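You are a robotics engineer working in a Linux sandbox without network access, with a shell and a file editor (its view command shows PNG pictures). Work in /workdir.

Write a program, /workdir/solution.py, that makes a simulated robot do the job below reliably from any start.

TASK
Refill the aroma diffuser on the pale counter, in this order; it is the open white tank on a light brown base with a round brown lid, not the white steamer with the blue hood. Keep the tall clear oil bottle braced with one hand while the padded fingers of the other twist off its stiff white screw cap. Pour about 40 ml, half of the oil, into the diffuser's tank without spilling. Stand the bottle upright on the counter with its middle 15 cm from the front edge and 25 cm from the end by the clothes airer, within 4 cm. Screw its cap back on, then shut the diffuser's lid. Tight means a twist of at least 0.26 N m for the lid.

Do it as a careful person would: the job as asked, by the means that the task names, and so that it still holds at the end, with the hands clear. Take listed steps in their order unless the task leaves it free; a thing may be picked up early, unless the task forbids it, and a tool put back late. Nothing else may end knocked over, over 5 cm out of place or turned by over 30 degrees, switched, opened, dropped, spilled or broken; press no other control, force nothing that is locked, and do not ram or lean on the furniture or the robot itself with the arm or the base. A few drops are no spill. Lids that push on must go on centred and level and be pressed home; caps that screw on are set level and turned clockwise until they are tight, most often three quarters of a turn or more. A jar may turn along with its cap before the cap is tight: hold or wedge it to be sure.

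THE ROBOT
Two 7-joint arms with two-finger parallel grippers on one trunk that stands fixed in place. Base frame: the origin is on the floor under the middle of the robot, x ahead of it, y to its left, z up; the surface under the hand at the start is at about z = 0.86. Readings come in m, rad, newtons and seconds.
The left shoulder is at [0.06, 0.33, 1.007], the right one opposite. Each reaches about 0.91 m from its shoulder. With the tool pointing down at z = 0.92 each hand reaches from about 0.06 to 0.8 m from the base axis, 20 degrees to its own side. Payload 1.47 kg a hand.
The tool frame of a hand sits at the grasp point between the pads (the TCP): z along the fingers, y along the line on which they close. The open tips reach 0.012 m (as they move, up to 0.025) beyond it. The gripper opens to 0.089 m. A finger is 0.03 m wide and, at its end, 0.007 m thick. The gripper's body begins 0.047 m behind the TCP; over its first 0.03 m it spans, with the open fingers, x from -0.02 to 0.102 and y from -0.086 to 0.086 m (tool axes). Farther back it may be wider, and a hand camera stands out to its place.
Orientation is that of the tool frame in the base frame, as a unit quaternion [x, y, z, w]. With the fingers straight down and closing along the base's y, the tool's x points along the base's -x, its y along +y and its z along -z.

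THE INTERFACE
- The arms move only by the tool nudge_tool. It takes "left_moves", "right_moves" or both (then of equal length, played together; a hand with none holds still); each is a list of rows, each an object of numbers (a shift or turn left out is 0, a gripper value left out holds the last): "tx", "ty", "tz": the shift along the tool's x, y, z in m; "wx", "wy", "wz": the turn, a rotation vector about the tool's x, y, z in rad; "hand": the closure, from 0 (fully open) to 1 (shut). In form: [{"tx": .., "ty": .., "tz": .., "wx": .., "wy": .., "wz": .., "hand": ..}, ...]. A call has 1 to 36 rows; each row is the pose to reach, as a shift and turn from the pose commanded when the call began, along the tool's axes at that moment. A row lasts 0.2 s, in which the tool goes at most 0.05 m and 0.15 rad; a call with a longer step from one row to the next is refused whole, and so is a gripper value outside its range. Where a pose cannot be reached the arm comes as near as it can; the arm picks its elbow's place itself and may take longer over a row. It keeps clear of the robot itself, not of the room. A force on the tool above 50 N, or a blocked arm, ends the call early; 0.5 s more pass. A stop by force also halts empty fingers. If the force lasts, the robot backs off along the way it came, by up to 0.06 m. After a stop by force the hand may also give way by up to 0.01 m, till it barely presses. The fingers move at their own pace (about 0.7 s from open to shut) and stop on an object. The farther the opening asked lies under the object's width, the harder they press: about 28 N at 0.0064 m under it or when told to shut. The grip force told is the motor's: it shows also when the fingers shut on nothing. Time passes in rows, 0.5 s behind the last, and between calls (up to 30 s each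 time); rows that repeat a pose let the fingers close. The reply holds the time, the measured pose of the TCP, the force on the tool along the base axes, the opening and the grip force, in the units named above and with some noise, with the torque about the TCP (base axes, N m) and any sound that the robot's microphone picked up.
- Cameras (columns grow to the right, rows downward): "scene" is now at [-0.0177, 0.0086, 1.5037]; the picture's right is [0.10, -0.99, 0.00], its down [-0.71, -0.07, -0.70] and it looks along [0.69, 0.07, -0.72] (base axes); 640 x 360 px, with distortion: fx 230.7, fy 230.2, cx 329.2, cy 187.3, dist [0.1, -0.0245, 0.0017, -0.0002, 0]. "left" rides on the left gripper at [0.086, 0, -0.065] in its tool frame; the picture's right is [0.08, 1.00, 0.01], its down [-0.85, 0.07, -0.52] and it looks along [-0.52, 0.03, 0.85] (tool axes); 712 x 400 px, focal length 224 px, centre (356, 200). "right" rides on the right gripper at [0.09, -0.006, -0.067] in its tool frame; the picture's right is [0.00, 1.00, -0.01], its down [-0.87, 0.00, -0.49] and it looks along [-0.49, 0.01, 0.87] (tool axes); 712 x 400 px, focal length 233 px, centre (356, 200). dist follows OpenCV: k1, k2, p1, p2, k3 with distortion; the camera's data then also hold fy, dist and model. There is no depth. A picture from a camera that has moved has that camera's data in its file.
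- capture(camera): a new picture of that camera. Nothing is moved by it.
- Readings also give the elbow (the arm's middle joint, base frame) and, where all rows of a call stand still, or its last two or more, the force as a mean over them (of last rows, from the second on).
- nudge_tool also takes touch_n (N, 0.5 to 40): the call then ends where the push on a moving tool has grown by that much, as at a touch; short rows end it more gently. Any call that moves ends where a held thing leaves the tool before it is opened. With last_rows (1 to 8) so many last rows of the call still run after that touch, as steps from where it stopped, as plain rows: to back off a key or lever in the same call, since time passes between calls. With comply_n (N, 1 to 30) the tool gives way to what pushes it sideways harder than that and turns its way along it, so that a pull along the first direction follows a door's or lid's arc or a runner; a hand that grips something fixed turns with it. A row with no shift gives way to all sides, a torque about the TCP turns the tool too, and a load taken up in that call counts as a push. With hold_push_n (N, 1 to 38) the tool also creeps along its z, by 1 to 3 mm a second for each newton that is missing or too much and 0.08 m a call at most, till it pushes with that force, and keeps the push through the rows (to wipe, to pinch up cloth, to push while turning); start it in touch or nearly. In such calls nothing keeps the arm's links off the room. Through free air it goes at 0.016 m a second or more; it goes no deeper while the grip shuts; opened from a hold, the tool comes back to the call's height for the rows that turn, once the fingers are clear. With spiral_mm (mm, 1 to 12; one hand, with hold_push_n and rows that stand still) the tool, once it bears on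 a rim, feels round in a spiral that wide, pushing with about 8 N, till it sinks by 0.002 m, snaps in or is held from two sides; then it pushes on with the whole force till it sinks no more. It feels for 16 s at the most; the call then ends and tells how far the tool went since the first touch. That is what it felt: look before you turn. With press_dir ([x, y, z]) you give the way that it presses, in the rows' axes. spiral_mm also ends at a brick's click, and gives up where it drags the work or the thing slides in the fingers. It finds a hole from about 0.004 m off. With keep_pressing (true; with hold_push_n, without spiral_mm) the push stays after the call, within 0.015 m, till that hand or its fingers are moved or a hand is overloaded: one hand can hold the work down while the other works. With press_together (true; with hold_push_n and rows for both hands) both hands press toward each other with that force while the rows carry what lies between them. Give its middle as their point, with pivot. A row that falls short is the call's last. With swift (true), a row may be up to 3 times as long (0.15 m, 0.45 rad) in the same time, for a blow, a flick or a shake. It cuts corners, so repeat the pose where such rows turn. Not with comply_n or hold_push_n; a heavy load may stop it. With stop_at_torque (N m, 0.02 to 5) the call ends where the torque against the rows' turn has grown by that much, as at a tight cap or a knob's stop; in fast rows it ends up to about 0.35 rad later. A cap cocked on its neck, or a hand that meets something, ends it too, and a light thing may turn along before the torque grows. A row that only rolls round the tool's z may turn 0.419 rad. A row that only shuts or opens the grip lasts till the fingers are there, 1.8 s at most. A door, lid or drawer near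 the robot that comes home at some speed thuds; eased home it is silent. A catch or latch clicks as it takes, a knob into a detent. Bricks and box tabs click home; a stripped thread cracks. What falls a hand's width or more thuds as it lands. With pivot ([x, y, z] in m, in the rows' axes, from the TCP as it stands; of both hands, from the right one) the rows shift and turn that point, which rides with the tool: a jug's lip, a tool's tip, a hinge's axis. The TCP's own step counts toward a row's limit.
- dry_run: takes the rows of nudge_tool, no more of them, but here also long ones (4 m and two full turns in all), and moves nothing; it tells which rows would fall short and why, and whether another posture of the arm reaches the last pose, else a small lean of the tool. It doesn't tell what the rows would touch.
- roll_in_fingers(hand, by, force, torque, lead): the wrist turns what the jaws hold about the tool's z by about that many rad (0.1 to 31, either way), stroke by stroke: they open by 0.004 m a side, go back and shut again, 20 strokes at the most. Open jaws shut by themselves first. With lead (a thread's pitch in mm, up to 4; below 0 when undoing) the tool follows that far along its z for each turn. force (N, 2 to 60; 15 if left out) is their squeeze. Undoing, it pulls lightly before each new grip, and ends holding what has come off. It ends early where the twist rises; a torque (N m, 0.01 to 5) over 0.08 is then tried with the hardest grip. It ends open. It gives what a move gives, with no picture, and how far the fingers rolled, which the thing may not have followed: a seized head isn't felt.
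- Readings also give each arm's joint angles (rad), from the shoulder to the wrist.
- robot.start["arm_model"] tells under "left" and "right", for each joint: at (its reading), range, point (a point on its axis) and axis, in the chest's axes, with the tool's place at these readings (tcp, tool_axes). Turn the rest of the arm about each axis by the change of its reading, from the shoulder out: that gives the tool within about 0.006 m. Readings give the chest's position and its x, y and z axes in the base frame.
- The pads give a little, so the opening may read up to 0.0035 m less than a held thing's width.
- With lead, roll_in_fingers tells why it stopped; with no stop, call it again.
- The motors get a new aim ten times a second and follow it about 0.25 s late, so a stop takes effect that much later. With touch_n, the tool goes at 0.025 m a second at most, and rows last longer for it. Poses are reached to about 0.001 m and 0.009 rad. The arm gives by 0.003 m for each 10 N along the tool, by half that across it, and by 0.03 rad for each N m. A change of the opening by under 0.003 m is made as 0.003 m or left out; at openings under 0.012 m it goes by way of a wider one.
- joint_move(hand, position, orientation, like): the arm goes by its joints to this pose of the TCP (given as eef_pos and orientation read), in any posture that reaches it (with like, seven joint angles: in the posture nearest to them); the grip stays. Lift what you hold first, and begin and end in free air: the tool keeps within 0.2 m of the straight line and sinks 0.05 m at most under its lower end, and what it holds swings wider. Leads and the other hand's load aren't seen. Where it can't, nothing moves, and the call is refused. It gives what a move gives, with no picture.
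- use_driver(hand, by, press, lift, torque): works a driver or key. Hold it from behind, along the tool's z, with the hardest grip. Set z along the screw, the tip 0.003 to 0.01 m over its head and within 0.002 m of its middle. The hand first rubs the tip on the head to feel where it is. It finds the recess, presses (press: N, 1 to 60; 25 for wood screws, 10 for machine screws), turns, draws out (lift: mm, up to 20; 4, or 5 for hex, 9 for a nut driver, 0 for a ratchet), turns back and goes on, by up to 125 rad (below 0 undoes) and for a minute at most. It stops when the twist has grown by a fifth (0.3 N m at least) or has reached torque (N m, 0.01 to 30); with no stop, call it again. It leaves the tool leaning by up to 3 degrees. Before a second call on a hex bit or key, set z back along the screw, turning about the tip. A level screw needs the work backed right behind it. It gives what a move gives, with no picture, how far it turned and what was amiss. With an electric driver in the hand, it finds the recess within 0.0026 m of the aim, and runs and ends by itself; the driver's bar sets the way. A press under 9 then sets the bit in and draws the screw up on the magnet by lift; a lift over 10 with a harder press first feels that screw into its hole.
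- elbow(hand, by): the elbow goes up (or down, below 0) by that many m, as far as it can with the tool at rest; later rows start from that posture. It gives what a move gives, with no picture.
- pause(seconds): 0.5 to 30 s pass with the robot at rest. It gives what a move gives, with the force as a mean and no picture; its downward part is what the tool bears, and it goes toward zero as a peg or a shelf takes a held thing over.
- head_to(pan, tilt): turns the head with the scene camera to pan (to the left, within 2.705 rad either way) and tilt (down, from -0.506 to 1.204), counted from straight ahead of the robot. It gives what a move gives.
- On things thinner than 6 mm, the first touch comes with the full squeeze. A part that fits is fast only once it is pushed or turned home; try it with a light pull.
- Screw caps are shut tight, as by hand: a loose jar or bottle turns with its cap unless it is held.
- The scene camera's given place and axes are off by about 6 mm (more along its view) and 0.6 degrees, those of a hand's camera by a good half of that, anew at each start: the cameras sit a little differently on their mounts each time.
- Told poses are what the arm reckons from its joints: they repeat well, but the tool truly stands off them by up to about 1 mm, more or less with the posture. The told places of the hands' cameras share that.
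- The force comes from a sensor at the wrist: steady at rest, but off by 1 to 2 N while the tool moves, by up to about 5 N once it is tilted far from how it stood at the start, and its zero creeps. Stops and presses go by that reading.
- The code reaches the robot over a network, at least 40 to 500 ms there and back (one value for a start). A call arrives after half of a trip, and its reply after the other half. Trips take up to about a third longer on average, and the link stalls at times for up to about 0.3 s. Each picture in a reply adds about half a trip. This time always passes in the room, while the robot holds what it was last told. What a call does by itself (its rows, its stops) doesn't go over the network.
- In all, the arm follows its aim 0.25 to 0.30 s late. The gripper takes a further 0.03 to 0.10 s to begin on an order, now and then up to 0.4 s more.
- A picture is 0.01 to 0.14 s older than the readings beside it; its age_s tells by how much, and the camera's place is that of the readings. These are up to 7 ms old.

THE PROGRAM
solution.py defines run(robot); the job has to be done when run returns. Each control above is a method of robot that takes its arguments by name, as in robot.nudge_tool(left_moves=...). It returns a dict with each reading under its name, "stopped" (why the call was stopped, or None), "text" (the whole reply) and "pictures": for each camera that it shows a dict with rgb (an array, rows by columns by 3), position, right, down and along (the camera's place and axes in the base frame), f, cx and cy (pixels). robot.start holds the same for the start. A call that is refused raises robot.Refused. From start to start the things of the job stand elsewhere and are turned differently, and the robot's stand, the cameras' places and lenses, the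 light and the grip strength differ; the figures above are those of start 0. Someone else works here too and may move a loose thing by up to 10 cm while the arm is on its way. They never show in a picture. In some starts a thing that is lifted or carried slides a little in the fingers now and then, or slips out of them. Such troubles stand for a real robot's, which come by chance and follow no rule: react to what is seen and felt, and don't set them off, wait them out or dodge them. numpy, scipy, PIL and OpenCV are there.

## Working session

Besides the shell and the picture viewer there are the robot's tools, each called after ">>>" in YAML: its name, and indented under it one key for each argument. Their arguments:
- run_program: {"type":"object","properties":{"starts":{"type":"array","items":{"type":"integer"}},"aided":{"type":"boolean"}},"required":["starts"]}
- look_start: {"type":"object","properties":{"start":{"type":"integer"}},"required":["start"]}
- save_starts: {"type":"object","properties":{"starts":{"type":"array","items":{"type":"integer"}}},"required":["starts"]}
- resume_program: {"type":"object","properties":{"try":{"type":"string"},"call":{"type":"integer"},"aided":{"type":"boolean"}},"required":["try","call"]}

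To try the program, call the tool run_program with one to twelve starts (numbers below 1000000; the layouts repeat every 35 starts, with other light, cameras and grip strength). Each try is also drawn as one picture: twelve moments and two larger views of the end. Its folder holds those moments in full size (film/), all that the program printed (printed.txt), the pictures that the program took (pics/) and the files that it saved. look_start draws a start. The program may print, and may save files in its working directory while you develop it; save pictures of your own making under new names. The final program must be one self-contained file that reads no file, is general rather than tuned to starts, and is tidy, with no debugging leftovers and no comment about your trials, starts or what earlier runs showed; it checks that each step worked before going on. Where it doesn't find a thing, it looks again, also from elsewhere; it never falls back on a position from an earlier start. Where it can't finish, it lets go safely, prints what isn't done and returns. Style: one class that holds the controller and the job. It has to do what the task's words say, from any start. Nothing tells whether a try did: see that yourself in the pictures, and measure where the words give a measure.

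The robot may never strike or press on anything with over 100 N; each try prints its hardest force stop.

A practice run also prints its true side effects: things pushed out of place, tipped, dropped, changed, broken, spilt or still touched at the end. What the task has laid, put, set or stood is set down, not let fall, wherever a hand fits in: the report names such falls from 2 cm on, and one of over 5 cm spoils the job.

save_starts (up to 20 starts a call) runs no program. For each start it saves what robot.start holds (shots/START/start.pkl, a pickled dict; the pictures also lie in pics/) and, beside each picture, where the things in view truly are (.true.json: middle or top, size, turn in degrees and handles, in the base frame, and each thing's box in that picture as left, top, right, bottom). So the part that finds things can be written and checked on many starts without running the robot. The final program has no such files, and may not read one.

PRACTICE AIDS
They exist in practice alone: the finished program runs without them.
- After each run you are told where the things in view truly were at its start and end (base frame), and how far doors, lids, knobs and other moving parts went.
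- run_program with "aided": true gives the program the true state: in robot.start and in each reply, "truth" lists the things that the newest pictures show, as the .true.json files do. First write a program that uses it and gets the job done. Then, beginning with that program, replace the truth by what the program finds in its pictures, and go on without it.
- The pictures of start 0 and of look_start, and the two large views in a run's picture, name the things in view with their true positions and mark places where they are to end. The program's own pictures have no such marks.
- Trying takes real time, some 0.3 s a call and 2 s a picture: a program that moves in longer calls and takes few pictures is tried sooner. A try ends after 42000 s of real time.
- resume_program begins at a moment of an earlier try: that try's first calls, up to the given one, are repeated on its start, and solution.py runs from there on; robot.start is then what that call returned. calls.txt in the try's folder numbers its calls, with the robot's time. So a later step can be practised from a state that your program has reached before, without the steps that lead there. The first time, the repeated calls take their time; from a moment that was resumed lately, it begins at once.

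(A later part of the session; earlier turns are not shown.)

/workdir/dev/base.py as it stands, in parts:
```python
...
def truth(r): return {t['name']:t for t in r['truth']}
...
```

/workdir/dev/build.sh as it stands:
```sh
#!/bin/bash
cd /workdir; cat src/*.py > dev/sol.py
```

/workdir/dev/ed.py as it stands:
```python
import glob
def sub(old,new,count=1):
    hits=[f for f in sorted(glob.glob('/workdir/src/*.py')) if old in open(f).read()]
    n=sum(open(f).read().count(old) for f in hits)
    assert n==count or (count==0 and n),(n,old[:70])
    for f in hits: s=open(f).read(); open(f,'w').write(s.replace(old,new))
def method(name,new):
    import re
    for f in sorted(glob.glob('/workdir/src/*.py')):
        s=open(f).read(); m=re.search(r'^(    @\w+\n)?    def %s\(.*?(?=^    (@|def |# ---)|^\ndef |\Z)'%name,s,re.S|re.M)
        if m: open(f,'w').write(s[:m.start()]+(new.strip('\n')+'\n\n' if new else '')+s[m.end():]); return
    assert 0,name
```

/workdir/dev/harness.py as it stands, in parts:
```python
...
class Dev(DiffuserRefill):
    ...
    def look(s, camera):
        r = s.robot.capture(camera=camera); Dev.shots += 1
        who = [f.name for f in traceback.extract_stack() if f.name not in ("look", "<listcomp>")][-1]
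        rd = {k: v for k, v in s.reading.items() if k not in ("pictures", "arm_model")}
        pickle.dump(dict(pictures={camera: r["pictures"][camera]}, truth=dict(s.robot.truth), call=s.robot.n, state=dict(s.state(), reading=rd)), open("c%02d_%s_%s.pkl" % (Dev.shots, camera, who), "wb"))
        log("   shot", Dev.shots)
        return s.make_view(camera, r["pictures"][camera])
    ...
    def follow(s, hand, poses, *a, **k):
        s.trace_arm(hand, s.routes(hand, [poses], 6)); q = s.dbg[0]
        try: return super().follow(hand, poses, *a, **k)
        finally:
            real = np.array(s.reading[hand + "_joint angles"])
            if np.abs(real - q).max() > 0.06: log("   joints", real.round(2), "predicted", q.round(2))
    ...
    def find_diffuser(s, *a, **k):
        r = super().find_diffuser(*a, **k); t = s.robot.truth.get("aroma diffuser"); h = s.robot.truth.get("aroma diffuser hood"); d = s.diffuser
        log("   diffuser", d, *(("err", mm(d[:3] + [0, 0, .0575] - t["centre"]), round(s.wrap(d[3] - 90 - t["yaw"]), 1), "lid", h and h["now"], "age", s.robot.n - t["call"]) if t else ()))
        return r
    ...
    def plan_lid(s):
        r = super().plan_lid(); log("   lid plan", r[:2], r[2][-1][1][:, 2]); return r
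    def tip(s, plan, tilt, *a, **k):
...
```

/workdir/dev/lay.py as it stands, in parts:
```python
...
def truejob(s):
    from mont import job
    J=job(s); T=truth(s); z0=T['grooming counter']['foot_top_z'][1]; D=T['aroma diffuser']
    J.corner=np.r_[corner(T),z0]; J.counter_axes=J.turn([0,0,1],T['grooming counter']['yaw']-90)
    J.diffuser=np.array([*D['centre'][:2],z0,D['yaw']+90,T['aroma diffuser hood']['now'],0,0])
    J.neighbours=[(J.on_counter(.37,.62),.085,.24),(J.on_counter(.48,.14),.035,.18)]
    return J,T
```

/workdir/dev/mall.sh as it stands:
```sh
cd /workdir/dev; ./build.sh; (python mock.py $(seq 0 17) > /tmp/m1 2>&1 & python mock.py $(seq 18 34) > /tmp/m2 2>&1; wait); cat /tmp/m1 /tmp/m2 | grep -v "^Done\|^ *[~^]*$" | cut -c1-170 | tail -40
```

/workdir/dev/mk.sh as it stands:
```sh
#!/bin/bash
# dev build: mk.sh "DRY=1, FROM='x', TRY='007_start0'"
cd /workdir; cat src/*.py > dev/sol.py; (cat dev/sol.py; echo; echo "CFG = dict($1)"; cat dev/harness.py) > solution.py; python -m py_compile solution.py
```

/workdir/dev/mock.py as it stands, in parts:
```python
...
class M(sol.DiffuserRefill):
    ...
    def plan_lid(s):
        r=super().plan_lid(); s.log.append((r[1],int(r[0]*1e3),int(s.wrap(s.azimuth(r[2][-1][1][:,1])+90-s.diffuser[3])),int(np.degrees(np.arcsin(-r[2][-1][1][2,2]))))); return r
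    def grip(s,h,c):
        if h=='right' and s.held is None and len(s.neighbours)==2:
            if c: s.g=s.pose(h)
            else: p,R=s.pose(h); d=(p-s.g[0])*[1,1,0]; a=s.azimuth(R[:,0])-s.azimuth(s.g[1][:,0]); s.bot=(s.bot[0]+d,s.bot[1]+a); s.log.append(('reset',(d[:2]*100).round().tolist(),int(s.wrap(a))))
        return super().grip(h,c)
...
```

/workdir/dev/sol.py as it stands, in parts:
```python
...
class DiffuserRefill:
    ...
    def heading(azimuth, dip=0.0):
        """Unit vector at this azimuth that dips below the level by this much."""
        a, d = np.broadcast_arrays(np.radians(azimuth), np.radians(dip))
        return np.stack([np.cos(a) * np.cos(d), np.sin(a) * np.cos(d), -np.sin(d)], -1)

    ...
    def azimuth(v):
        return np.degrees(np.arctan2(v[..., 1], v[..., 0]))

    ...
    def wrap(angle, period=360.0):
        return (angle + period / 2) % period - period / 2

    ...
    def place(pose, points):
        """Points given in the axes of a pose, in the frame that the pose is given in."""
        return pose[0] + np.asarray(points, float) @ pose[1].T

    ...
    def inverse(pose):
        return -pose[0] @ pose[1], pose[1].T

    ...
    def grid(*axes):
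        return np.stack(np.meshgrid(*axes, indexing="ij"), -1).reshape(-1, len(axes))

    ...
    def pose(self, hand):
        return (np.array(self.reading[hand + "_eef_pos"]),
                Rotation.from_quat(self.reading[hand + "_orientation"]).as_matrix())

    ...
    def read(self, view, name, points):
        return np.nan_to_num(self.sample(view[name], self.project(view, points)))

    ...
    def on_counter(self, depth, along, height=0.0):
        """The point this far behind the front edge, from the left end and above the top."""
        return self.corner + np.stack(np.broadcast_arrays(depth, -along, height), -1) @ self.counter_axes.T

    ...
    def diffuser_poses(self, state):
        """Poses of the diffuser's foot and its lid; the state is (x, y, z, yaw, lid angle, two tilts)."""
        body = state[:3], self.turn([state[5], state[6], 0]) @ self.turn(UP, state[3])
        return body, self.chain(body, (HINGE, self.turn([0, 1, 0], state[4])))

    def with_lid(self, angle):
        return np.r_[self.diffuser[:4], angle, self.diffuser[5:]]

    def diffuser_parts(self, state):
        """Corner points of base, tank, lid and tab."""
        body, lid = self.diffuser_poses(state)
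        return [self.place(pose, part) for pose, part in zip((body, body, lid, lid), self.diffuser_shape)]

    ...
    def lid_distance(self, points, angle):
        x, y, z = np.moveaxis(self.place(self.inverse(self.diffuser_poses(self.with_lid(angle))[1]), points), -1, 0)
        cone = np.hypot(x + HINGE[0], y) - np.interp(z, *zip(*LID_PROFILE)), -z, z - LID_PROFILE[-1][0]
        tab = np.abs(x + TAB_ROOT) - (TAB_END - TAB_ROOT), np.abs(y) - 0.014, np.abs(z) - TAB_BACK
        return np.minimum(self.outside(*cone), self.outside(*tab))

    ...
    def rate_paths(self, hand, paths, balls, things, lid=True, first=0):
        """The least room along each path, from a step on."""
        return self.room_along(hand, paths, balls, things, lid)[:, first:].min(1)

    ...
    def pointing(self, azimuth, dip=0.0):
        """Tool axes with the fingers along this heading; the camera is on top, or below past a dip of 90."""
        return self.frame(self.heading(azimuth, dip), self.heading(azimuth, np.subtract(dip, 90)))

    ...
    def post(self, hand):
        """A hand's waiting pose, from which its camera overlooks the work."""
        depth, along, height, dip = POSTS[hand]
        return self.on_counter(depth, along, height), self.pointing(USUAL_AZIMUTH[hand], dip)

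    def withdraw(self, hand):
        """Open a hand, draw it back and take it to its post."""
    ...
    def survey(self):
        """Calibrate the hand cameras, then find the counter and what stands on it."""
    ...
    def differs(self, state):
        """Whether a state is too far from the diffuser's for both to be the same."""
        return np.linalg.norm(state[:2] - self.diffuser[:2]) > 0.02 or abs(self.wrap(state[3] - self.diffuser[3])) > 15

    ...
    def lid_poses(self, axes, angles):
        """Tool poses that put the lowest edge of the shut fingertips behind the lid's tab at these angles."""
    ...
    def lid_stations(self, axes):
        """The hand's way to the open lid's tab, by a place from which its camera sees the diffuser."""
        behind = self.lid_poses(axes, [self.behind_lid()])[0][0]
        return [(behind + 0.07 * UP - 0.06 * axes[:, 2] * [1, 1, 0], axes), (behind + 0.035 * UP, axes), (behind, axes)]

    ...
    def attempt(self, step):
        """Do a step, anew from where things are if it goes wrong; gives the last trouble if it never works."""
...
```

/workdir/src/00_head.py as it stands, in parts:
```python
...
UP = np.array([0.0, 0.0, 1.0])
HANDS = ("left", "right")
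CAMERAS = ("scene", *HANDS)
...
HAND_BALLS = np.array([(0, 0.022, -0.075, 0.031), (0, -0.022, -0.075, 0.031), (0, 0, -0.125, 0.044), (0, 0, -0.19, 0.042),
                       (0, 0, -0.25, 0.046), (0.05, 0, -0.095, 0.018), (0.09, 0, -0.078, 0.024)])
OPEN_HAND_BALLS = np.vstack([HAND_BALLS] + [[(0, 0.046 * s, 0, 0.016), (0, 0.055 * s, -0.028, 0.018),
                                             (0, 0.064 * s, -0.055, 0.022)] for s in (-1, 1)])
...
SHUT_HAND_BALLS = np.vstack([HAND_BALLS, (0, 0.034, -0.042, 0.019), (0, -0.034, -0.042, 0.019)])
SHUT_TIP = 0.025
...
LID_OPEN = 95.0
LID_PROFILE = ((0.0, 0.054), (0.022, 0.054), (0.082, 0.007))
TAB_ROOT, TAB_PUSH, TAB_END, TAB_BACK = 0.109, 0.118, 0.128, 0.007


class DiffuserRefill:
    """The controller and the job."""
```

```bash
cd /workdir/dev; cat > t24.py <<'E'
from rj import *; from lay import *; import mock
B=sol.SHUT_HAND_BALLS
for n in range(35):
    if not truth(n): continue
    K,T=truejob(n); b=mock.Bot(K.robot.start); J=b.J=mock.M(b); J.log=[]; b.nb=list(K.neighbours)
    for k in('corner','counter_axes','diffuser','neighbours'): setattr(J,k,getattr(K,k))
    def f(): J.survey()
    sol.DiffuserRefill.attempt(J,f)
    J.neighbours+=[(J.on_counter(*sol.GOAL),.045,.15),(J.on_counter(*sol.GOAL),.024,.216)]
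    self=J
    sides, skews, dips = self.grid([-90, 90], np.arange(-64, 65, 8), np.arange(0, 91, 10)).T
    options = self.pointing(self.diffuser[3] + sides + skews, dips)
    askew = np.abs(options[:, :, 2] @ self.heading(self.diffuser[3])) + np.abs(skews) / 200
    pushes = [self.lid_stations(axes) + self.lid_poses(axes, [75, 50, 25, 0]) for axes in options]
    cone=np.array([min((J.lid_distance(J.place(p,B[:,:3]),a)-B[:,3]).min() for a,p in zip((75,50,25,0),push[3:])) for push in pushes])
    out=[]
    for hand in sol.HANDS:
        ways, choice, detour = self.ways(hand, [push[0] for push in pushes], rises=(0.03,))
        paths = [np.concatenate([ways[part], np.array([[pose[part] for pose in push] for push in pushes])[choice]], 1) for part in (0, 1)]
        room = np.minimum(self.rate_paths(hand, ways, sol.OPEN_HAND_BALLS, self.neighbours), self.rate_paths(hand, paths, sol.HAND_BALLS, self.neighbours, lid=False))
        for w in (0,1):
            values = np.minimum(room, 0.025) - (0.03 * askew - 2e-5 * dips)[choice] - detour + w*np.minimum(cone[choice],0.004)+5*np.minimum(room-.008,0)
            i=values.argmax(); c=choice[i]; out.append((w,values[i],hand[0],int(room[i]*1e3),int(cone[c]*1e3),int(skews[c]*np.sign(sides[c])),int(dips[c])))
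    print(n,J.diffuser[:2],int(J.wrap(J.diffuser[3])),[max([o for o in out if o[0]==w])[2:] for w in (0,1)])
E
python t24.py
```

```text
0 [0.65 0.  ] -31 [('r', 26, 6, 0, 20), ('r', 26, 6, 0, 20)]
1 [ 0.63 -0.09] 8 [('l', 31, 44, -48, 50), ('l', 31, 44, -48, 50)]
2 [0.68 0.14] 27 [('l', 22, 9, -8, 10), ('l', 22, 9, -8, 10)]
4 [0.61 0.12] -109 [('l', 27, 6, 0, 70), ('l', 27, 6, 0, 70)]
5 [ 0.64 -0.03] 22 [('l', 26, 36, -32, 50), ('l', 26, 36, -32, 50)]
6 [0.7  0.02] -110 [('l', 17, 11, 0, 50), ('l', 17, 11, 0, 50)]
7 [ 0.74 -0.1 ] 119 [('r', 9, 6, 0, 70), ('r', 9, 6, 0, 70)]
8 [0.76 0.02] 118 [('r', 21, -14, 24, 30), ('r', 8, 18, -8, 40)]
9 [ 0.74 -0.03] -99 [('r', 40, 11, 0, 40), ('r', 40, 11, 0, 40)]
10 [0.64 0.08] -87 [('r', 34, 9, 0, 60), ('r', 34, 9, 0, 60)]
11 [ 0.66 -0.03] 104 [('r', 27, 3, 8, 60), ('r', 27, 3, 8, 60)]
12 [0.64 0.18] 17 [('l', 28, 14, -8, 20), ('l', 28, 14, -8, 20)]
13 [ 0.61 -0.03] 2 [('l', 30, 14, -8, 20), ('l', 30, 14, -8, 20)]
14 [0.67 0.08] -48 [('r', 40, 11, 0, 50), ('r', 40, 11, 0, 50)]
15 [ 0.64 -0.05] -30 [('r', 26, 9, 0, 60), ('r', 26, 9, 0, 60)]
16 [0.66 0.02] 11 [('l', 15, 16, -16, 10), ('l', 15, 16, -16, 10)]
17 [0.71 0.05] -18 [('r', 31, 24, -16, 30), ('r', 31, 24, -16, 30)]
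18 [ 0.69 -0.02] 161 [('r', 26, 11, 0, 50), ('r', 26, 11, 0, 50)]
19 [ 0.65 -0.11] -29 [('r', 20, 18, -8, 40), ('r', 20, 18, -8, 40)]
20 [ 0.69 -0.08] -106 [('r', 28, 6, 0, 70), ('r', 28, 6, 0, 70)]
21 [ 0.71 -0.03] 144 [('r', 30, 11, 0, 50), ('r', 30, 11, 0, 50)]
22 [ 0.62 -0.01] 27 [('r', 20, 43, -56, 50), ('r', 20, 43, -56, 50)]
24 [0.69 0.04] 82 [('l', 25, 4, 8, 50), ('l', 25, 4, 8, 50)]
26 [ 0.76 -0.09] -87 [('r', 28, 9, 0, 30), ('r', 28, 9, 0, 30)]
27 [ 0.67 -0.15] 29 [('l', 25, 38, -32, 40), ('l', 25, 38, -32, 40)]
28 [0.7  0.02] -69 [('r', 38, 11, 0, 50), ('r', 38, 11, 0, 50)]
29 [ 0.71 -0.  ] 133 [('r', 31, 11, 0, 40), ('r', 31, 11, 0, 40)]
30 [ 0.73 -0.21] 89 [('r', 27, -23, 40, 40), ('r', 9, 45, -56, 60)]
31 [ 0.65 -0.06] -32 [('r', 37, 11, 0, 50), ('r', 37, 11, 0, 50)]
32 [0.72 0.03] 47 [('l', 25, 14, -8, 20), ('l', 25, 14, -8, 20)]
33 [0.63 0.  ] -141 [('l', 42, 11, 0, 50), ('l', 42, 11, 0, 50)]
34 [0.78 0.05] -158 [('l', 10, -44, 48, 20), ('l', 10, -44, 48, 20)]
```

```bash
cd /workdir/dev; cp ../src/70_lid.py old_lid.txt; cat > ../src/70_lid.py <<'E'
    # ------------------------------------------------------------------ the diffuser's lid

    def lid_poses(self, push, angles):
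        """Tool poses that put the lowest edge of the shut fingertips on the lid at these angles.

        A push is the tool's axes and the spot to push, in the lid's axes.
        """
        axes, spot = push
        level, ahead = axes[2, 0], np.cross(UP, axes[:, 1])
        edge = SHUT_TIP * axes[:, 2] - min(5 * level, 1) * (0.014 * axes[:, 0] + 0.008 * (2 * level ** 2 - 1) * ahead)
        return [(self.place(self.lid_pose(angle), spot + 0.007 * self.heading(180, -angle)) - edge, axes) for angle in angles]

    def behind_lid(self):
        return min(self.diffuser[4] + 18, LID_OPEN + 11)

    def lid_stations(self, push):
        """The hand's way to behind the open lid, by a place from which its camera sees the diffuser."""
        (behind, axes), = self.lid_poses(push, [self.behind_lid()])
        return [(behind + 0.07 * UP - 0.06 * axes[:, 2] * [1, 1, 0], axes), (behind + 0.035 * UP, axes), (behind, axes)]

    def plan_lid(self):
        """The room, the hand, its push and its way to the lid.

        It should point nearly along the hinge and push the tab. Where its knuckles would then
        meet the lid's spout, it pushes the lid's near shoulder.
        """
        sides, skews, dips, shoulders = self.grid([-1, 1], np.arange(-64, 65, 8), np.arange(10, 91, 10), [0, 1]).T
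        options = self.pointing(self.diffuser[3] + 90 * sides + skews, dips)
        pushes = [(axes, LID_SHOULDER * [1, -side, 1] if shoulder else LID_TAB)
                  for axes, side, shoulder in zip(options, sides, shoulders)]
        courses = [self.lid_stations(push) + self.lid_poses(push, [75, 50, 25, 0]) for push in pushes]
        courses = [np.array([[pose[part] for pose in course] for course in courses]) for part in (0, 1)]
        knuckles = courses[0][:, :, None] + SHUT_HAND_BALLS[:, :3] @ courses[1].swapaxes(2, 3)
        spout = np.min([self.lid_distance(knuckles[:, step], angle) - SHUT_HAND_BALLS[:, 3]
                        for step, angle in enumerate([self.diffuser[4]] * 3 + [75, 50, 25, 0])], (0, 2))
        askew = np.abs(options[:, :, 2] @ self.heading(self.diffuser[3])) + np.abs(skews) / 200
        merits = 2 * np.minimum(spout, 0.002) - 0.03 * askew + 2e-5 * dips - 0.025 * shoulders
        found = []
        for hand in HANDS:
            ways, choice, detour = self.ways(hand, list(zip(courses[0][:, 0], options)), rises=(0.03,))
            paths = [np.concatenate([ways[part], courses[part][choice]], 1) for part in (0, 1)]
            room = np.minimum(self.rate_paths(hand, ways, OPEN_HAND_BALLS, self.neighbours),
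                              self.rate_paths(hand, paths, HAND_BALLS, self.neighbours, lid=False))
            values = np.minimum(room, 0.025) + 3 * np.minimum(room - 0.008, 0) + merits[choice] - detour
            best = values.argmax()
            found.append((values[best], room[best], hand, pushes[choice[best]], list(zip(ways[0][best], ways[1][best]))))
        return max(found, key=lambda entry: entry[0])[1:]

    def inspect_lid(self):
        """Take both hands clear and see the lid; tells whether it is shut."""
        for hand in HANDS[::-1]:
            self.withdraw(hand)
        self.find_diffuser([self.look(camera) for camera in CAMERAS], lid_angles=(0, 40))
        return self.diffuser[4] < 5

    def shut_lid(self):
        """Push the lid down with shut fingertips, and press it lightly on the rim."""
        if self.inspect_lid():
            return
        room, hand, push, way = self.plan_lid()
        if room < -0.005:
            raise RuntimeError("the lid is out of reach")
        self.follow(hand, way)
        planned = self.diffuser
        self.find_diffuser([self.look(camera) for camera in HANDS])
        if self.differs(planned):
            raise RuntimeError("the diffuser has moved")
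        self.grip(hand, 1.0)
        self.follow(hand, self.lid_stations(push)[1:2])
        arc = self.lid_poses(push, np.linspace(self.behind_lid(), 8, 14))
        if not self.follow(hand, arc, 0.04, touch=6):
            self.follow(hand, self.lid_poses(push, [0, -8]), 0.008, touch=5)
        reached = np.argmin([np.linalg.norm(position - self.pose(hand)[0]) for position, _ in arc])
        self.follow(hand, [(position + 0.015 * UP, axes) for position, axes in arc[reached::-1]] + way[-1:], 0.1)
        self.follow(hand, [*way[::-1], self.post(hand)])
        if not self.inspect_lid():
            raise RuntimeError("the lid is still open")

E
python - <<'E'
from ed import *
sub("""TAB_ROOT, TAB_PUSH, TAB_END, TAB_BACK = 0.109, 0.118, 0.128, 0.007
""","""TAB_ROOT, TAB_END, TAB_BACK = 0.109, 0.128, 0.007
LID_TAB, LID_SHOULDER = np.array([(-0.118, 0, TAB_BACK), (-0.073, 0.037, 0.036)])
""")
sub("self.place(self.inverse(self.diffuser_poses(self.with_lid(angle))[1]), points)","self.place(self.inverse(self.lid_pose(angle)), points)")
sub("""    def diffuser_parts(self, state):""","""    def lid_pose(self, angle):
        return self.diffuser_poses(self.with_lid(angle))[1]

    def diffuser_parts(self, state):""")
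s=open('mock.py').read()
s=s.replace("int(s.wrap(s.azimuth(r[2][-1][1][:,1])+90-s.diffuser[3])),int(np.degrees(np.arcsin(-r[2][-1][1][2,2])))","int(s.wrap(s.azimuth(r[2][0][:,1])+90-s.diffuser[3])),int(np.degrees(np.arcsin(-r[2][0][2,2]))),'S'*int(r[2][1][1]!=0)")
open('mock.py','w').write(s)
s=open('harness.py').read()
s=s.replace('r[:2], r[2][-1][1][:, 2])','r[:2], r[2][0][:, 2], r[2][1])')
open('harness.py','w').write(s)
E
time ./mall.sh
```

```text
bash: ./mall.sh: Permission denied

real	0m0.001s
user	0m0.000s
sys	0m0.000s
```

```bash
cd /workdir/dev; time bash mall.sh; cat /tmp/m1 /tmp/m2 | grep -c Done
```

```text
0 222 [59, 18, 37, 21, 4, 44, 4] [('reset',[0.0,-0.0],43),('pour',21,[-14,-90,42,0,12,0,0,0]),('right',26,90,20,'')]
1 202 [59, 19, 59, 14, 4, 59, 4] [('pour',22,[-1,-90,42,0,12,0,0,0]),('left',31,-42,50,'')]
2 202 [59, 18, 36, 20, 4, 34, 4] [('pour',20,[-12,-90,45,0,12,0,0,0]),('left',24,-82,10,'')]
4 226 [59, 18, 48, 21, 4, 55, 4] [('reset',[-4.0,-0.0],-35),('pour',22,[-20,-90,42,0,12,0,0,0]),('left',27,90,70,'')]
5 220 [59, 18, 59, 19, 4, 59, 4] [('reset',[-4.0,0.0],15),('pour',19,[-18,-90,45,0,12,0,0,0]),('left',27,-74,29,'')]
6 202 [59, 18, 59, 21, 4, 59, 4] [('pour',22,[-10,-90,42,0,12,0,0,0]),('left',18,90,50,'')]
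7 221 [59, 18, 59, 15, 4, 41, 3] [('reset',[0.0,0.0],-38),('pour',15,[10,-50,100,0,12,0,0,0]),('right',9,-90,70,'')]
8 224 [59, 18, 59, 21, 4, 59, 4] [('reset',[-0.0,0.0],-39),('pour',19,[36,-19,42,0,12,0,0,0]),('right',15,-90,40,'')]
9 199 [59, 18, 59, 19, 4, 52, 0] [('pour',20,[-16,-71,42,0,12,0,0,0]),('right',27,90,50,'')]
10 201 [59, 15, 41, 16, 4, 48, 4] [('pour',20,[-23,-90,43,0,12,0,0,0]),('right',34,90,59,'')]
11 201 [59, 18, 59, 21, 4, 59, 4] [('pour',20,[5,0,42,0,12,0,0,0]),('right',27,-98,59,'')]
12 222 [59, 18, 27, 21, 4, 41, 4] [('reset',[-0.0,-0.0],-33),('pour',21,[0,-90,42,0,12,0,0,0]),('left',28,-82,20,'')]
13 221 [59, 19, 41, 20, 4, 47, 4] [('reset',[-0.0,0.0],38),('pour',20,[-37,-90,45,0,12,0,0,0]),('right',24,66,39,'')]
14 220 [59, 19, 59, 21, 4, 27, 4] [('reset',[-8.0,-4.0],0),('pour',21,[-32,-90,42,0,12,0,0,0]),('right',45,90,50,'')]
15 220 [59, 19, 59, 18, 4, 59, 4] [('reset',[-0.0,-0.0],21),('pour',21,[-14,-90,42,0,12,0,0,0]),('right',27,90,59,'')]
16 202 [59, 18, 22, 21, 4, 28, 4] [('pour',21,[-2,-90,42,0,12,0,0,0]),('left',20,-66,29,'')]
17 221 [59, 18, 49, 21, 4, 28, 4] [('reset',[-0.0,-0.0],18),('pour',22,[-9,-90,42,0,12,0,0,0]),('right',31,74,29,'')]
18 202 [59, 13, 59, 2, 4, 57, 4] [('pour',2,[-113,43,53,0,8,4,-6,12]),('right',27,-90,50,'')]
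19 202 [59, 18, 59, 21, 4, 59, -321] [('pour',21,[-12,-90,42,0,12,0,0,0]),('right',20,82,40,'')]
20 202 [59, 18, 59, 16, 4, 59, 4] [('pour',22,[-19,-90,42,0,12,0,0,0]),('right',28,90,70,'')]
21 224 [59, 18, 28, 21, 4, 34, 4] [('reset',[-0.0,-0.0],35),('pour',20,[48,-16,42,0,12,0,1,0]),('right',30,-90,50,'')]
22 197 [59, 18, 59, 19, 4, 59, 4] [('pour',19,[-13,-89,45,0,12,0,0,0]),('left',30,-90,40,'S')]
24 203 [59, 16, 49, 17, 4, 56, 4] [('pour',20,[20,-90,43,0,12,0,0,0]),('left',25,-98,50,'')]
26 203 [59, 18, 59, 21, 4, 59, 4] [('pour',22,[13,-90,42,0,12,0,0,0]),('right',32,90,29,'')]
27 221 [31, 18, 59, 20, 4, 59, 4] [('reset',[-0.0,0.0],21),('pour',20,[-10,-90,45,0,12,0,0,0]),('left',14,-82,40,'')]
28 203 [59, 18, 30, 21, 4, 36, 4] [('pour',22,[11,-90,42,0,12,0,0,0]),('right',45,90,50,'')]
29 204 [59, 19, 59, 21, 4, 59, 4] [('pour',22,[38,-11,42,0,12,0,0,0]),('right',31,-90,40,'')]
30 196 [59, 18, 59, 20, 4, 59, 4] [('pour',20,[-4,-54,92,0,12,0,0,1]),('right',16,-90,59,'S')]
31 201 [59, 19, 59, 20, 4, 59, 4] [('pour',20,[-11,-90,42,0,12,0,0,0]),('right',37,90,50,'')]
32 202 [59, 18, 59, 19, 4, 59, 4] [('pour',20,[-10,-90,44,0,12,0,0,0]),('left',28,-90,20,'')]
33 197 [59, 18, 20, 6, 4, 27, 4] [('pour',20,[-49,1,42,0,12,0,1,2]),('left',42,90,50,'')]
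34 194 [59, 18, 59, 17, 4, 55, 4] [('pour',17,[-46,35,100,0,12,0,0,0]),('left',23,98,39,'S')]
32
real	1m46.566s
user	3m13.792s
sys	0m8.538s
```

```bash
cd /workdir/dev; V=1 python mock.py 19 | cut -c1-250; sed -n '/== shut_lid/,$p' ../runs/015_start19/log.txt | grep -v "shot\|capture" | cut -c1-200
```

```text
    shut_lid right -321 ('spare', 3, 14, array([ 1.66, -0.  , -1.78,  1.73,  0.95,  1.15, -1.4 ]))
Done; about 40 ml of oil are left in the bottle.
19 202 [59, 18, 59, 21, 4, 59, -321] [('pour',21,[-12,-90,42,0,12,0,0,0]),('right',20,82,40,'')]
== shut_lid after call 69 cpu 8
#70 t198.3 shut_lid/inspect_lid/withdraw/grip nudge_tool [2] p[0.375 0.071 1.076] w88.8 F[-0.1  0.4 -0.2]  
#71 t201.3 shut_lid/inspect_lid/withdraw/shift nudge_tool [11] p[0.374 0.07  1.161] w88.8 F[-0.2  0.7 -0.4]  
#72 t205.1 shut_lid/inspect_lid/withdraw/travel nudge_tool [14] p[ 0.349 -0.314  1.176] w88.8 F[-0.2  1.8 -0.6]  
#73 t206.8 shut_lid/inspect_lid/withdraw/grip nudge_tool [2] p[0.374 0.08  0.933] w88.8 F[1.  1.5 0.5]  
#74 t209.8 shut_lid/inspect_lid/withdraw/shift nudge_tool [11] p[0.367 0.165 0.933] w88.8 F[1.  1.3 0.4]  
#75 t212.6 shut_lid/inspect_lid/withdraw/travel nudge_tool [9] p[0.405 0.174 1.117] w88.8 F[0.8 1.4 0.7]  
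#76 t214.1 shut_lid/inspect_lid/withdraw/raise_left_elbow elbow ['left', 0.3] p[0.405 0.174 1.117] w88.8 F[1.  1.4 0.7]  
   diffuser [  0.655  -0.107   0.868 -30.238  93.754   0.012   0.014] err [4.9, 1.6, 0.6] -1.2 lid 95.0 age 0
   lid plan (np.float64(0.02065200920010292), 'right') [ 0.474  0.602 -0.643]
#80 t221.1 shut_lid nudge_tool [14] p[ 0.709 -0.201  1.187] w88.8 F[-0.5  1.5 -0.5]  
   diffuser [  0.655  -0.11    0.867 -30.132  93.323  -0.01    0.015] err [4.7, -0.7, -0.6] -1.1 lid 95.0 age 0
#83 t224.2 shut_lid/grip nudge_tool [2] p[ 0.709 -0.201  1.188] w0.0 F[-0.7  1.5 -0.5]  
#84 t226.1 shut_lid nudge_tool [5] p[ 0.737 -0.168  1.153] w0.0 F[-0.5  1.3 -0.6]  
#85 t232.4 shut_lid nudge_tool [19, 6] p[ 0.661 -0.123  1.124] w0.0 F[-0.5  1.3 -0.6]  
#86 t238.6 shut_lid nudge_tool [19, 6] p[ 0.591 -0.083  1.035] w0.0 F[-0.5  1.4 -0.4]  ['heard: thud']
#87 t242.6 shut_lid nudge_tool [24, 5] p[ 0.59  -0.083  1.019] w0.0 F[-0.4  1.2  0.3] stopped in row 16 (right hand): the force on the tool changed by as much as was asked; the commanded pose now lies
   joints [ 0.7  -0.   -0.32  2.17  1.18  0.42 -1.5 ] predicted [ 0.71  0.02 -0.32  2.17  1.25  0.41 -1.56]
#88 t247.4 shut_lid nudge_tool [19] p[ 0.709 -0.199  1.19 ] w0.0 F[-0.5  1.5 -0.7]  
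#89 t251.2 shut_lid nudge_tool [14] p[ 0.349 -0.313  1.177] w0.0 F[-0.2  1.7 -0.5]  
#90 t253.0 shut_lid/inspect_lid/withdraw/grip nudge_tool [2] p[ 0.349 -0.313  1.176] w88.8 F[-0.4  1.8 -0.4]  
   diffuser [  0.654  -0.108   0.868 -29.174   0.265   0.102   0.062] err [4.2, 1.3, 0.5] -0.2 lid -0.0 age 0
== check_bottle_place after call 93 cpu 11
   spot [0.379 0.068 0.862] 0.59
   bottle [0.377 0.071 0.867] yaw 11.6 match 0.32 err [1.5, 0.7, -0.2] 3.6 age 0
```

```bash
cd /workdir/dev; cat > x4.py <<'E'
J.reading = J.robot._r.start
J.diffuser[4]=95
print(J.attempt(J.shut_lid))
E
./mk.sh "DRY=1,FROM='shut_lid',TRY='015_start69',EXP='x4.py'"
```

```text
(no output)
```

>>> resume_program:
  try: "015_start69"
  call: 64
  aided: true

```text
start 69: the program ran to its end; ended at 228 s after 23 calls; force stops 0; side effects: none; picture: runs/018_start69/film.png
truly, at the start (base frame, m): diffuser oil bottle middle [0.483, -0.016, 0.972], turned -63.0 degrees; aroma diffuser middle [0.783, 0.047, 0.923], turned 112.0 degrees; grooming counter middle [0.514, -1.023, 0.848], turned 88.0 degrees; aroma diffuser hood middle [0.705, 0.016, 1.036], turned to 95.0 degrees (shut 0.0, open 95.0); lid middle [0.483, -0.016, 1.068], turned 21.0 degrees; face steamer hood middle [0.603, -0.246, 1.036], turned to -0.0 degrees (shut 0.0, open 95.0)
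truly, at the end (base frame, m): diffuser oil bottle middle [0.399, 0.128, 0.972], turned -82.0 degrees; aroma diffuser middle [0.783, 0.047, 0.923], turned 112.0 degrees; grooming counter middle [0.514, -1.023, 0.848], turned 88.0 degrees; aroma diffuser hood middle [0.784, 0.047, 1.004], turned to -0.0 degrees (shut 0.0, open 95.0); lid middle [0.399, 0.128, 1.067], turned -72.0 degrees; face steamer hood middle [0.603, -0.246, 1.036], turned to -0.0 degrees (shut 0.0, open 95.0); comb middle [0.533, 0.194, 0.867], turned 111.0 degrees; face steamer switch middle [0.534, -0.251, 0.891], slid to 0.0 (shut 0.0, open 0.014); nail polish bottle middle [0.319, -0.367, 0.901], turned -81.0 degrees; white hand cream pump bottle pump middle [0.743, 0.237, 1.033], slid to -0.0 (shut 0.0, open 0.014); face steamer middle [0.603, -0.246, 0.923], turned -92.0 degrees; nail tip holder middle [0.429, -0.452, 0.874], turned -108.0 degrees; nail tip holder middle [0.354, -0.467, 0.874], turned -84.0 degrees; hand cream pump bottle middle [0.747, 0.233, 0.936], turned -138.0 degrees; nail lamp timer button middle [0.531, -0.573, 0.955], slid to -0.0 (shut 0.0, open 0.003); nail lamp middle [0.572, -0.525, 0.909], turned -92.0 degrees
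truly, parts that move: aroma diffuser hood turns from 0 (shut) to 95 (open) degrees: 95 at the start, -0 to 95 on the way, -0 at the end; face steamer hood turns from 0 (shut) to 95 (open) degrees: -0 at the start, -0 to -0 on the way, -0 at the end; face steamer switch slides from 0 (shut) to 14 (open) mm: 0 at the start, 0 to 0 on the way, 0 at the end; nail lamp timer button slides from 0 (shut) to 3 (open) mm: -0 at the start, -0 to -0 on the way, -0 at the end; white hand cream pump bottle pump slides from 0 (shut) to 14 (open) mm: -0 at the start, -0 to -0 on the way, -0 at the end
None
calls 110 t 226.6
```

```bash
cd /workdir/dev; cat ../runs/018_start69/log.txt | grep -v "shot\|capture" | cut -c1-200
```

```text
== shut_lid after call 87 cpu 1
#88 t175.6 shut_lid/inspect_lid/withdraw/grip nudge_tool [2] p[0.398 0.126 1.072] w88.7 F[-0.1 -0.3 -0.1]  
#89 t178.1 shut_lid/inspect_lid/withdraw/shift nudge_tool [8] p[0.398 0.126 1.122] w88.7 F[0.1 0.  0. ]  
#90 t182.0 shut_lid/inspect_lid/withdraw/travel nudge_tool [14] p[ 0.403 -0.259  1.175] w88.7 F[0.4 0.5 0.4]  
#91 t183.5 shut_lid/inspect_lid/withdraw/grip nudge_tool [2] p[0.398 0.136 0.938] w88.3 F[0.2 0.5 0. ]  
#92 t186.6 shut_lid/inspect_lid/withdraw/shift nudge_tool [11] p[0.39  0.221 0.937] w88.3 F[0.4 0.5 0.3]  
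#93 t189.4 shut_lid/inspect_lid/withdraw/travel nudge_tool [9] p[0.422 0.232 1.115] w88.3 F[ 0.2  0.1 -0.2]  
#94 t190.6 shut_lid/inspect_lid/withdraw/raise_left_elbow elbow ['left', 0.3] p[0.422 0.232 1.115] w88.3 F[ 0.2  0.2 -0.2]  
   diffuser [   0.781    0.042    0.864 -160.019   94.958   -0.102    0.   ] err [-1.7, -4.8, -1.6] -2.0 lid 95.0 age 0
   lid plan (np.float64(0.02702436808814692), 'left') [ 0.359 -0.676 -0.643] [-0.073 -0.037  0.036]
#98 t199.2 shut_lid nudge_tool [11] p[0.633 0.085 1.134] w88.3 F[0.2 0.4 0.3]  
   diffuser [   0.784    0.047    0.863 -159.036   94.149   -0.012   -0.014] err [0.9, -0.3, -2.6] -1.0 lid 95.0 age 0
#101 t202.4 shut_lid/grip nudge_tool [2] p[0.633 0.085 1.134] w0.0 F[0.2 0.3 0.3]  
#102 t204.3 shut_lid nudge_tool [5] p[0.658 0.047 1.097] w0.0 F[-0.1  0.6  0.3]  
#103 t213.3 shut_lid nudge_tool [28, 6] p[0.783 0.097 1.053] w0.0 F[-0.1  0.4  0.2]  ['heard: thud']
#104 t217.1 shut_lid nudge_tool [20, 5] p[0.79  0.099 1.04 ] w0.0 F[0.7 2.2 0.9] stopped in row 15 (left hand): the force on the tool changed by as much as was asked; the commanded pose now lies on th
#105 t221.5 shut_lid nudge_tool [17] p[0.633 0.085 1.133] w0.0 F[0.1 0.3 0.1]  
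#106 t224.7 shut_lid nudge_tool [11] p[0.422 0.232 1.114] w0.0 F[0.3 0.5 0.3]  
#107 t226.6 shut_lid/inspect_lid/withdraw/grip nudge_tool [2] p[0.422 0.231 1.114] w88.7 F[0.3 0.5 0.4]  
   diffuser [   0.781    0.043    0.864 -157.438   -0.767   -0.007   -0.013] err [-2.0, -3.8, -1.7] 0.6 lid -0.0 age 0
```

```bash
cd /workdir/dev; ./mk.sh ""; cat lg.sh pl.sh
```

```text
# brief of runs: lg.sh 011
for d in /workdir/runs/$1*; do echo "-- ${d##*/} $(grep -c 'seat_cap nudge_tool \[[0-9]*, 5\]' $d/log.txt) seats; gauge $(grep '  gauge' $d/log.txt | awk '{printf "%.0f ",$2}'); tip $(grep '  tip ' $d/log.txt | awk '{printf "%.1f ",$2}'); rolls $(grep -o 'rolled: [-0-9.]*' $d/log.txt | awk '{printf "%.1f ",$2}'); $(grep -c ALARM $d/log.txt) alarms; $(tail -1 $d/printed.txt)"; grep "TROUBLE\|Error" $d/log.txt | cut -c1-170; done
# pour data
for d in /workdir/runs/$1*; do echo "${d##*/} yaw,h $(grep 'pour plan' $d/log.txt | tr -d '[],' | awk '{printf "%.0f %.0f; ",$(NF-7),$(NF-6)*1000}') gauge $(grep '  gauge' $d/log.txt | awk '{printf "%.0f ",$2}') tip $(grep '  tip' $d/log.txt | awk '{printf "%.1f ",$2}') pitch $(grep '   held' $d/log.txt | tr -d '[],' | awk '{printf "%.1f ",$7*57.3}')"; done
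```

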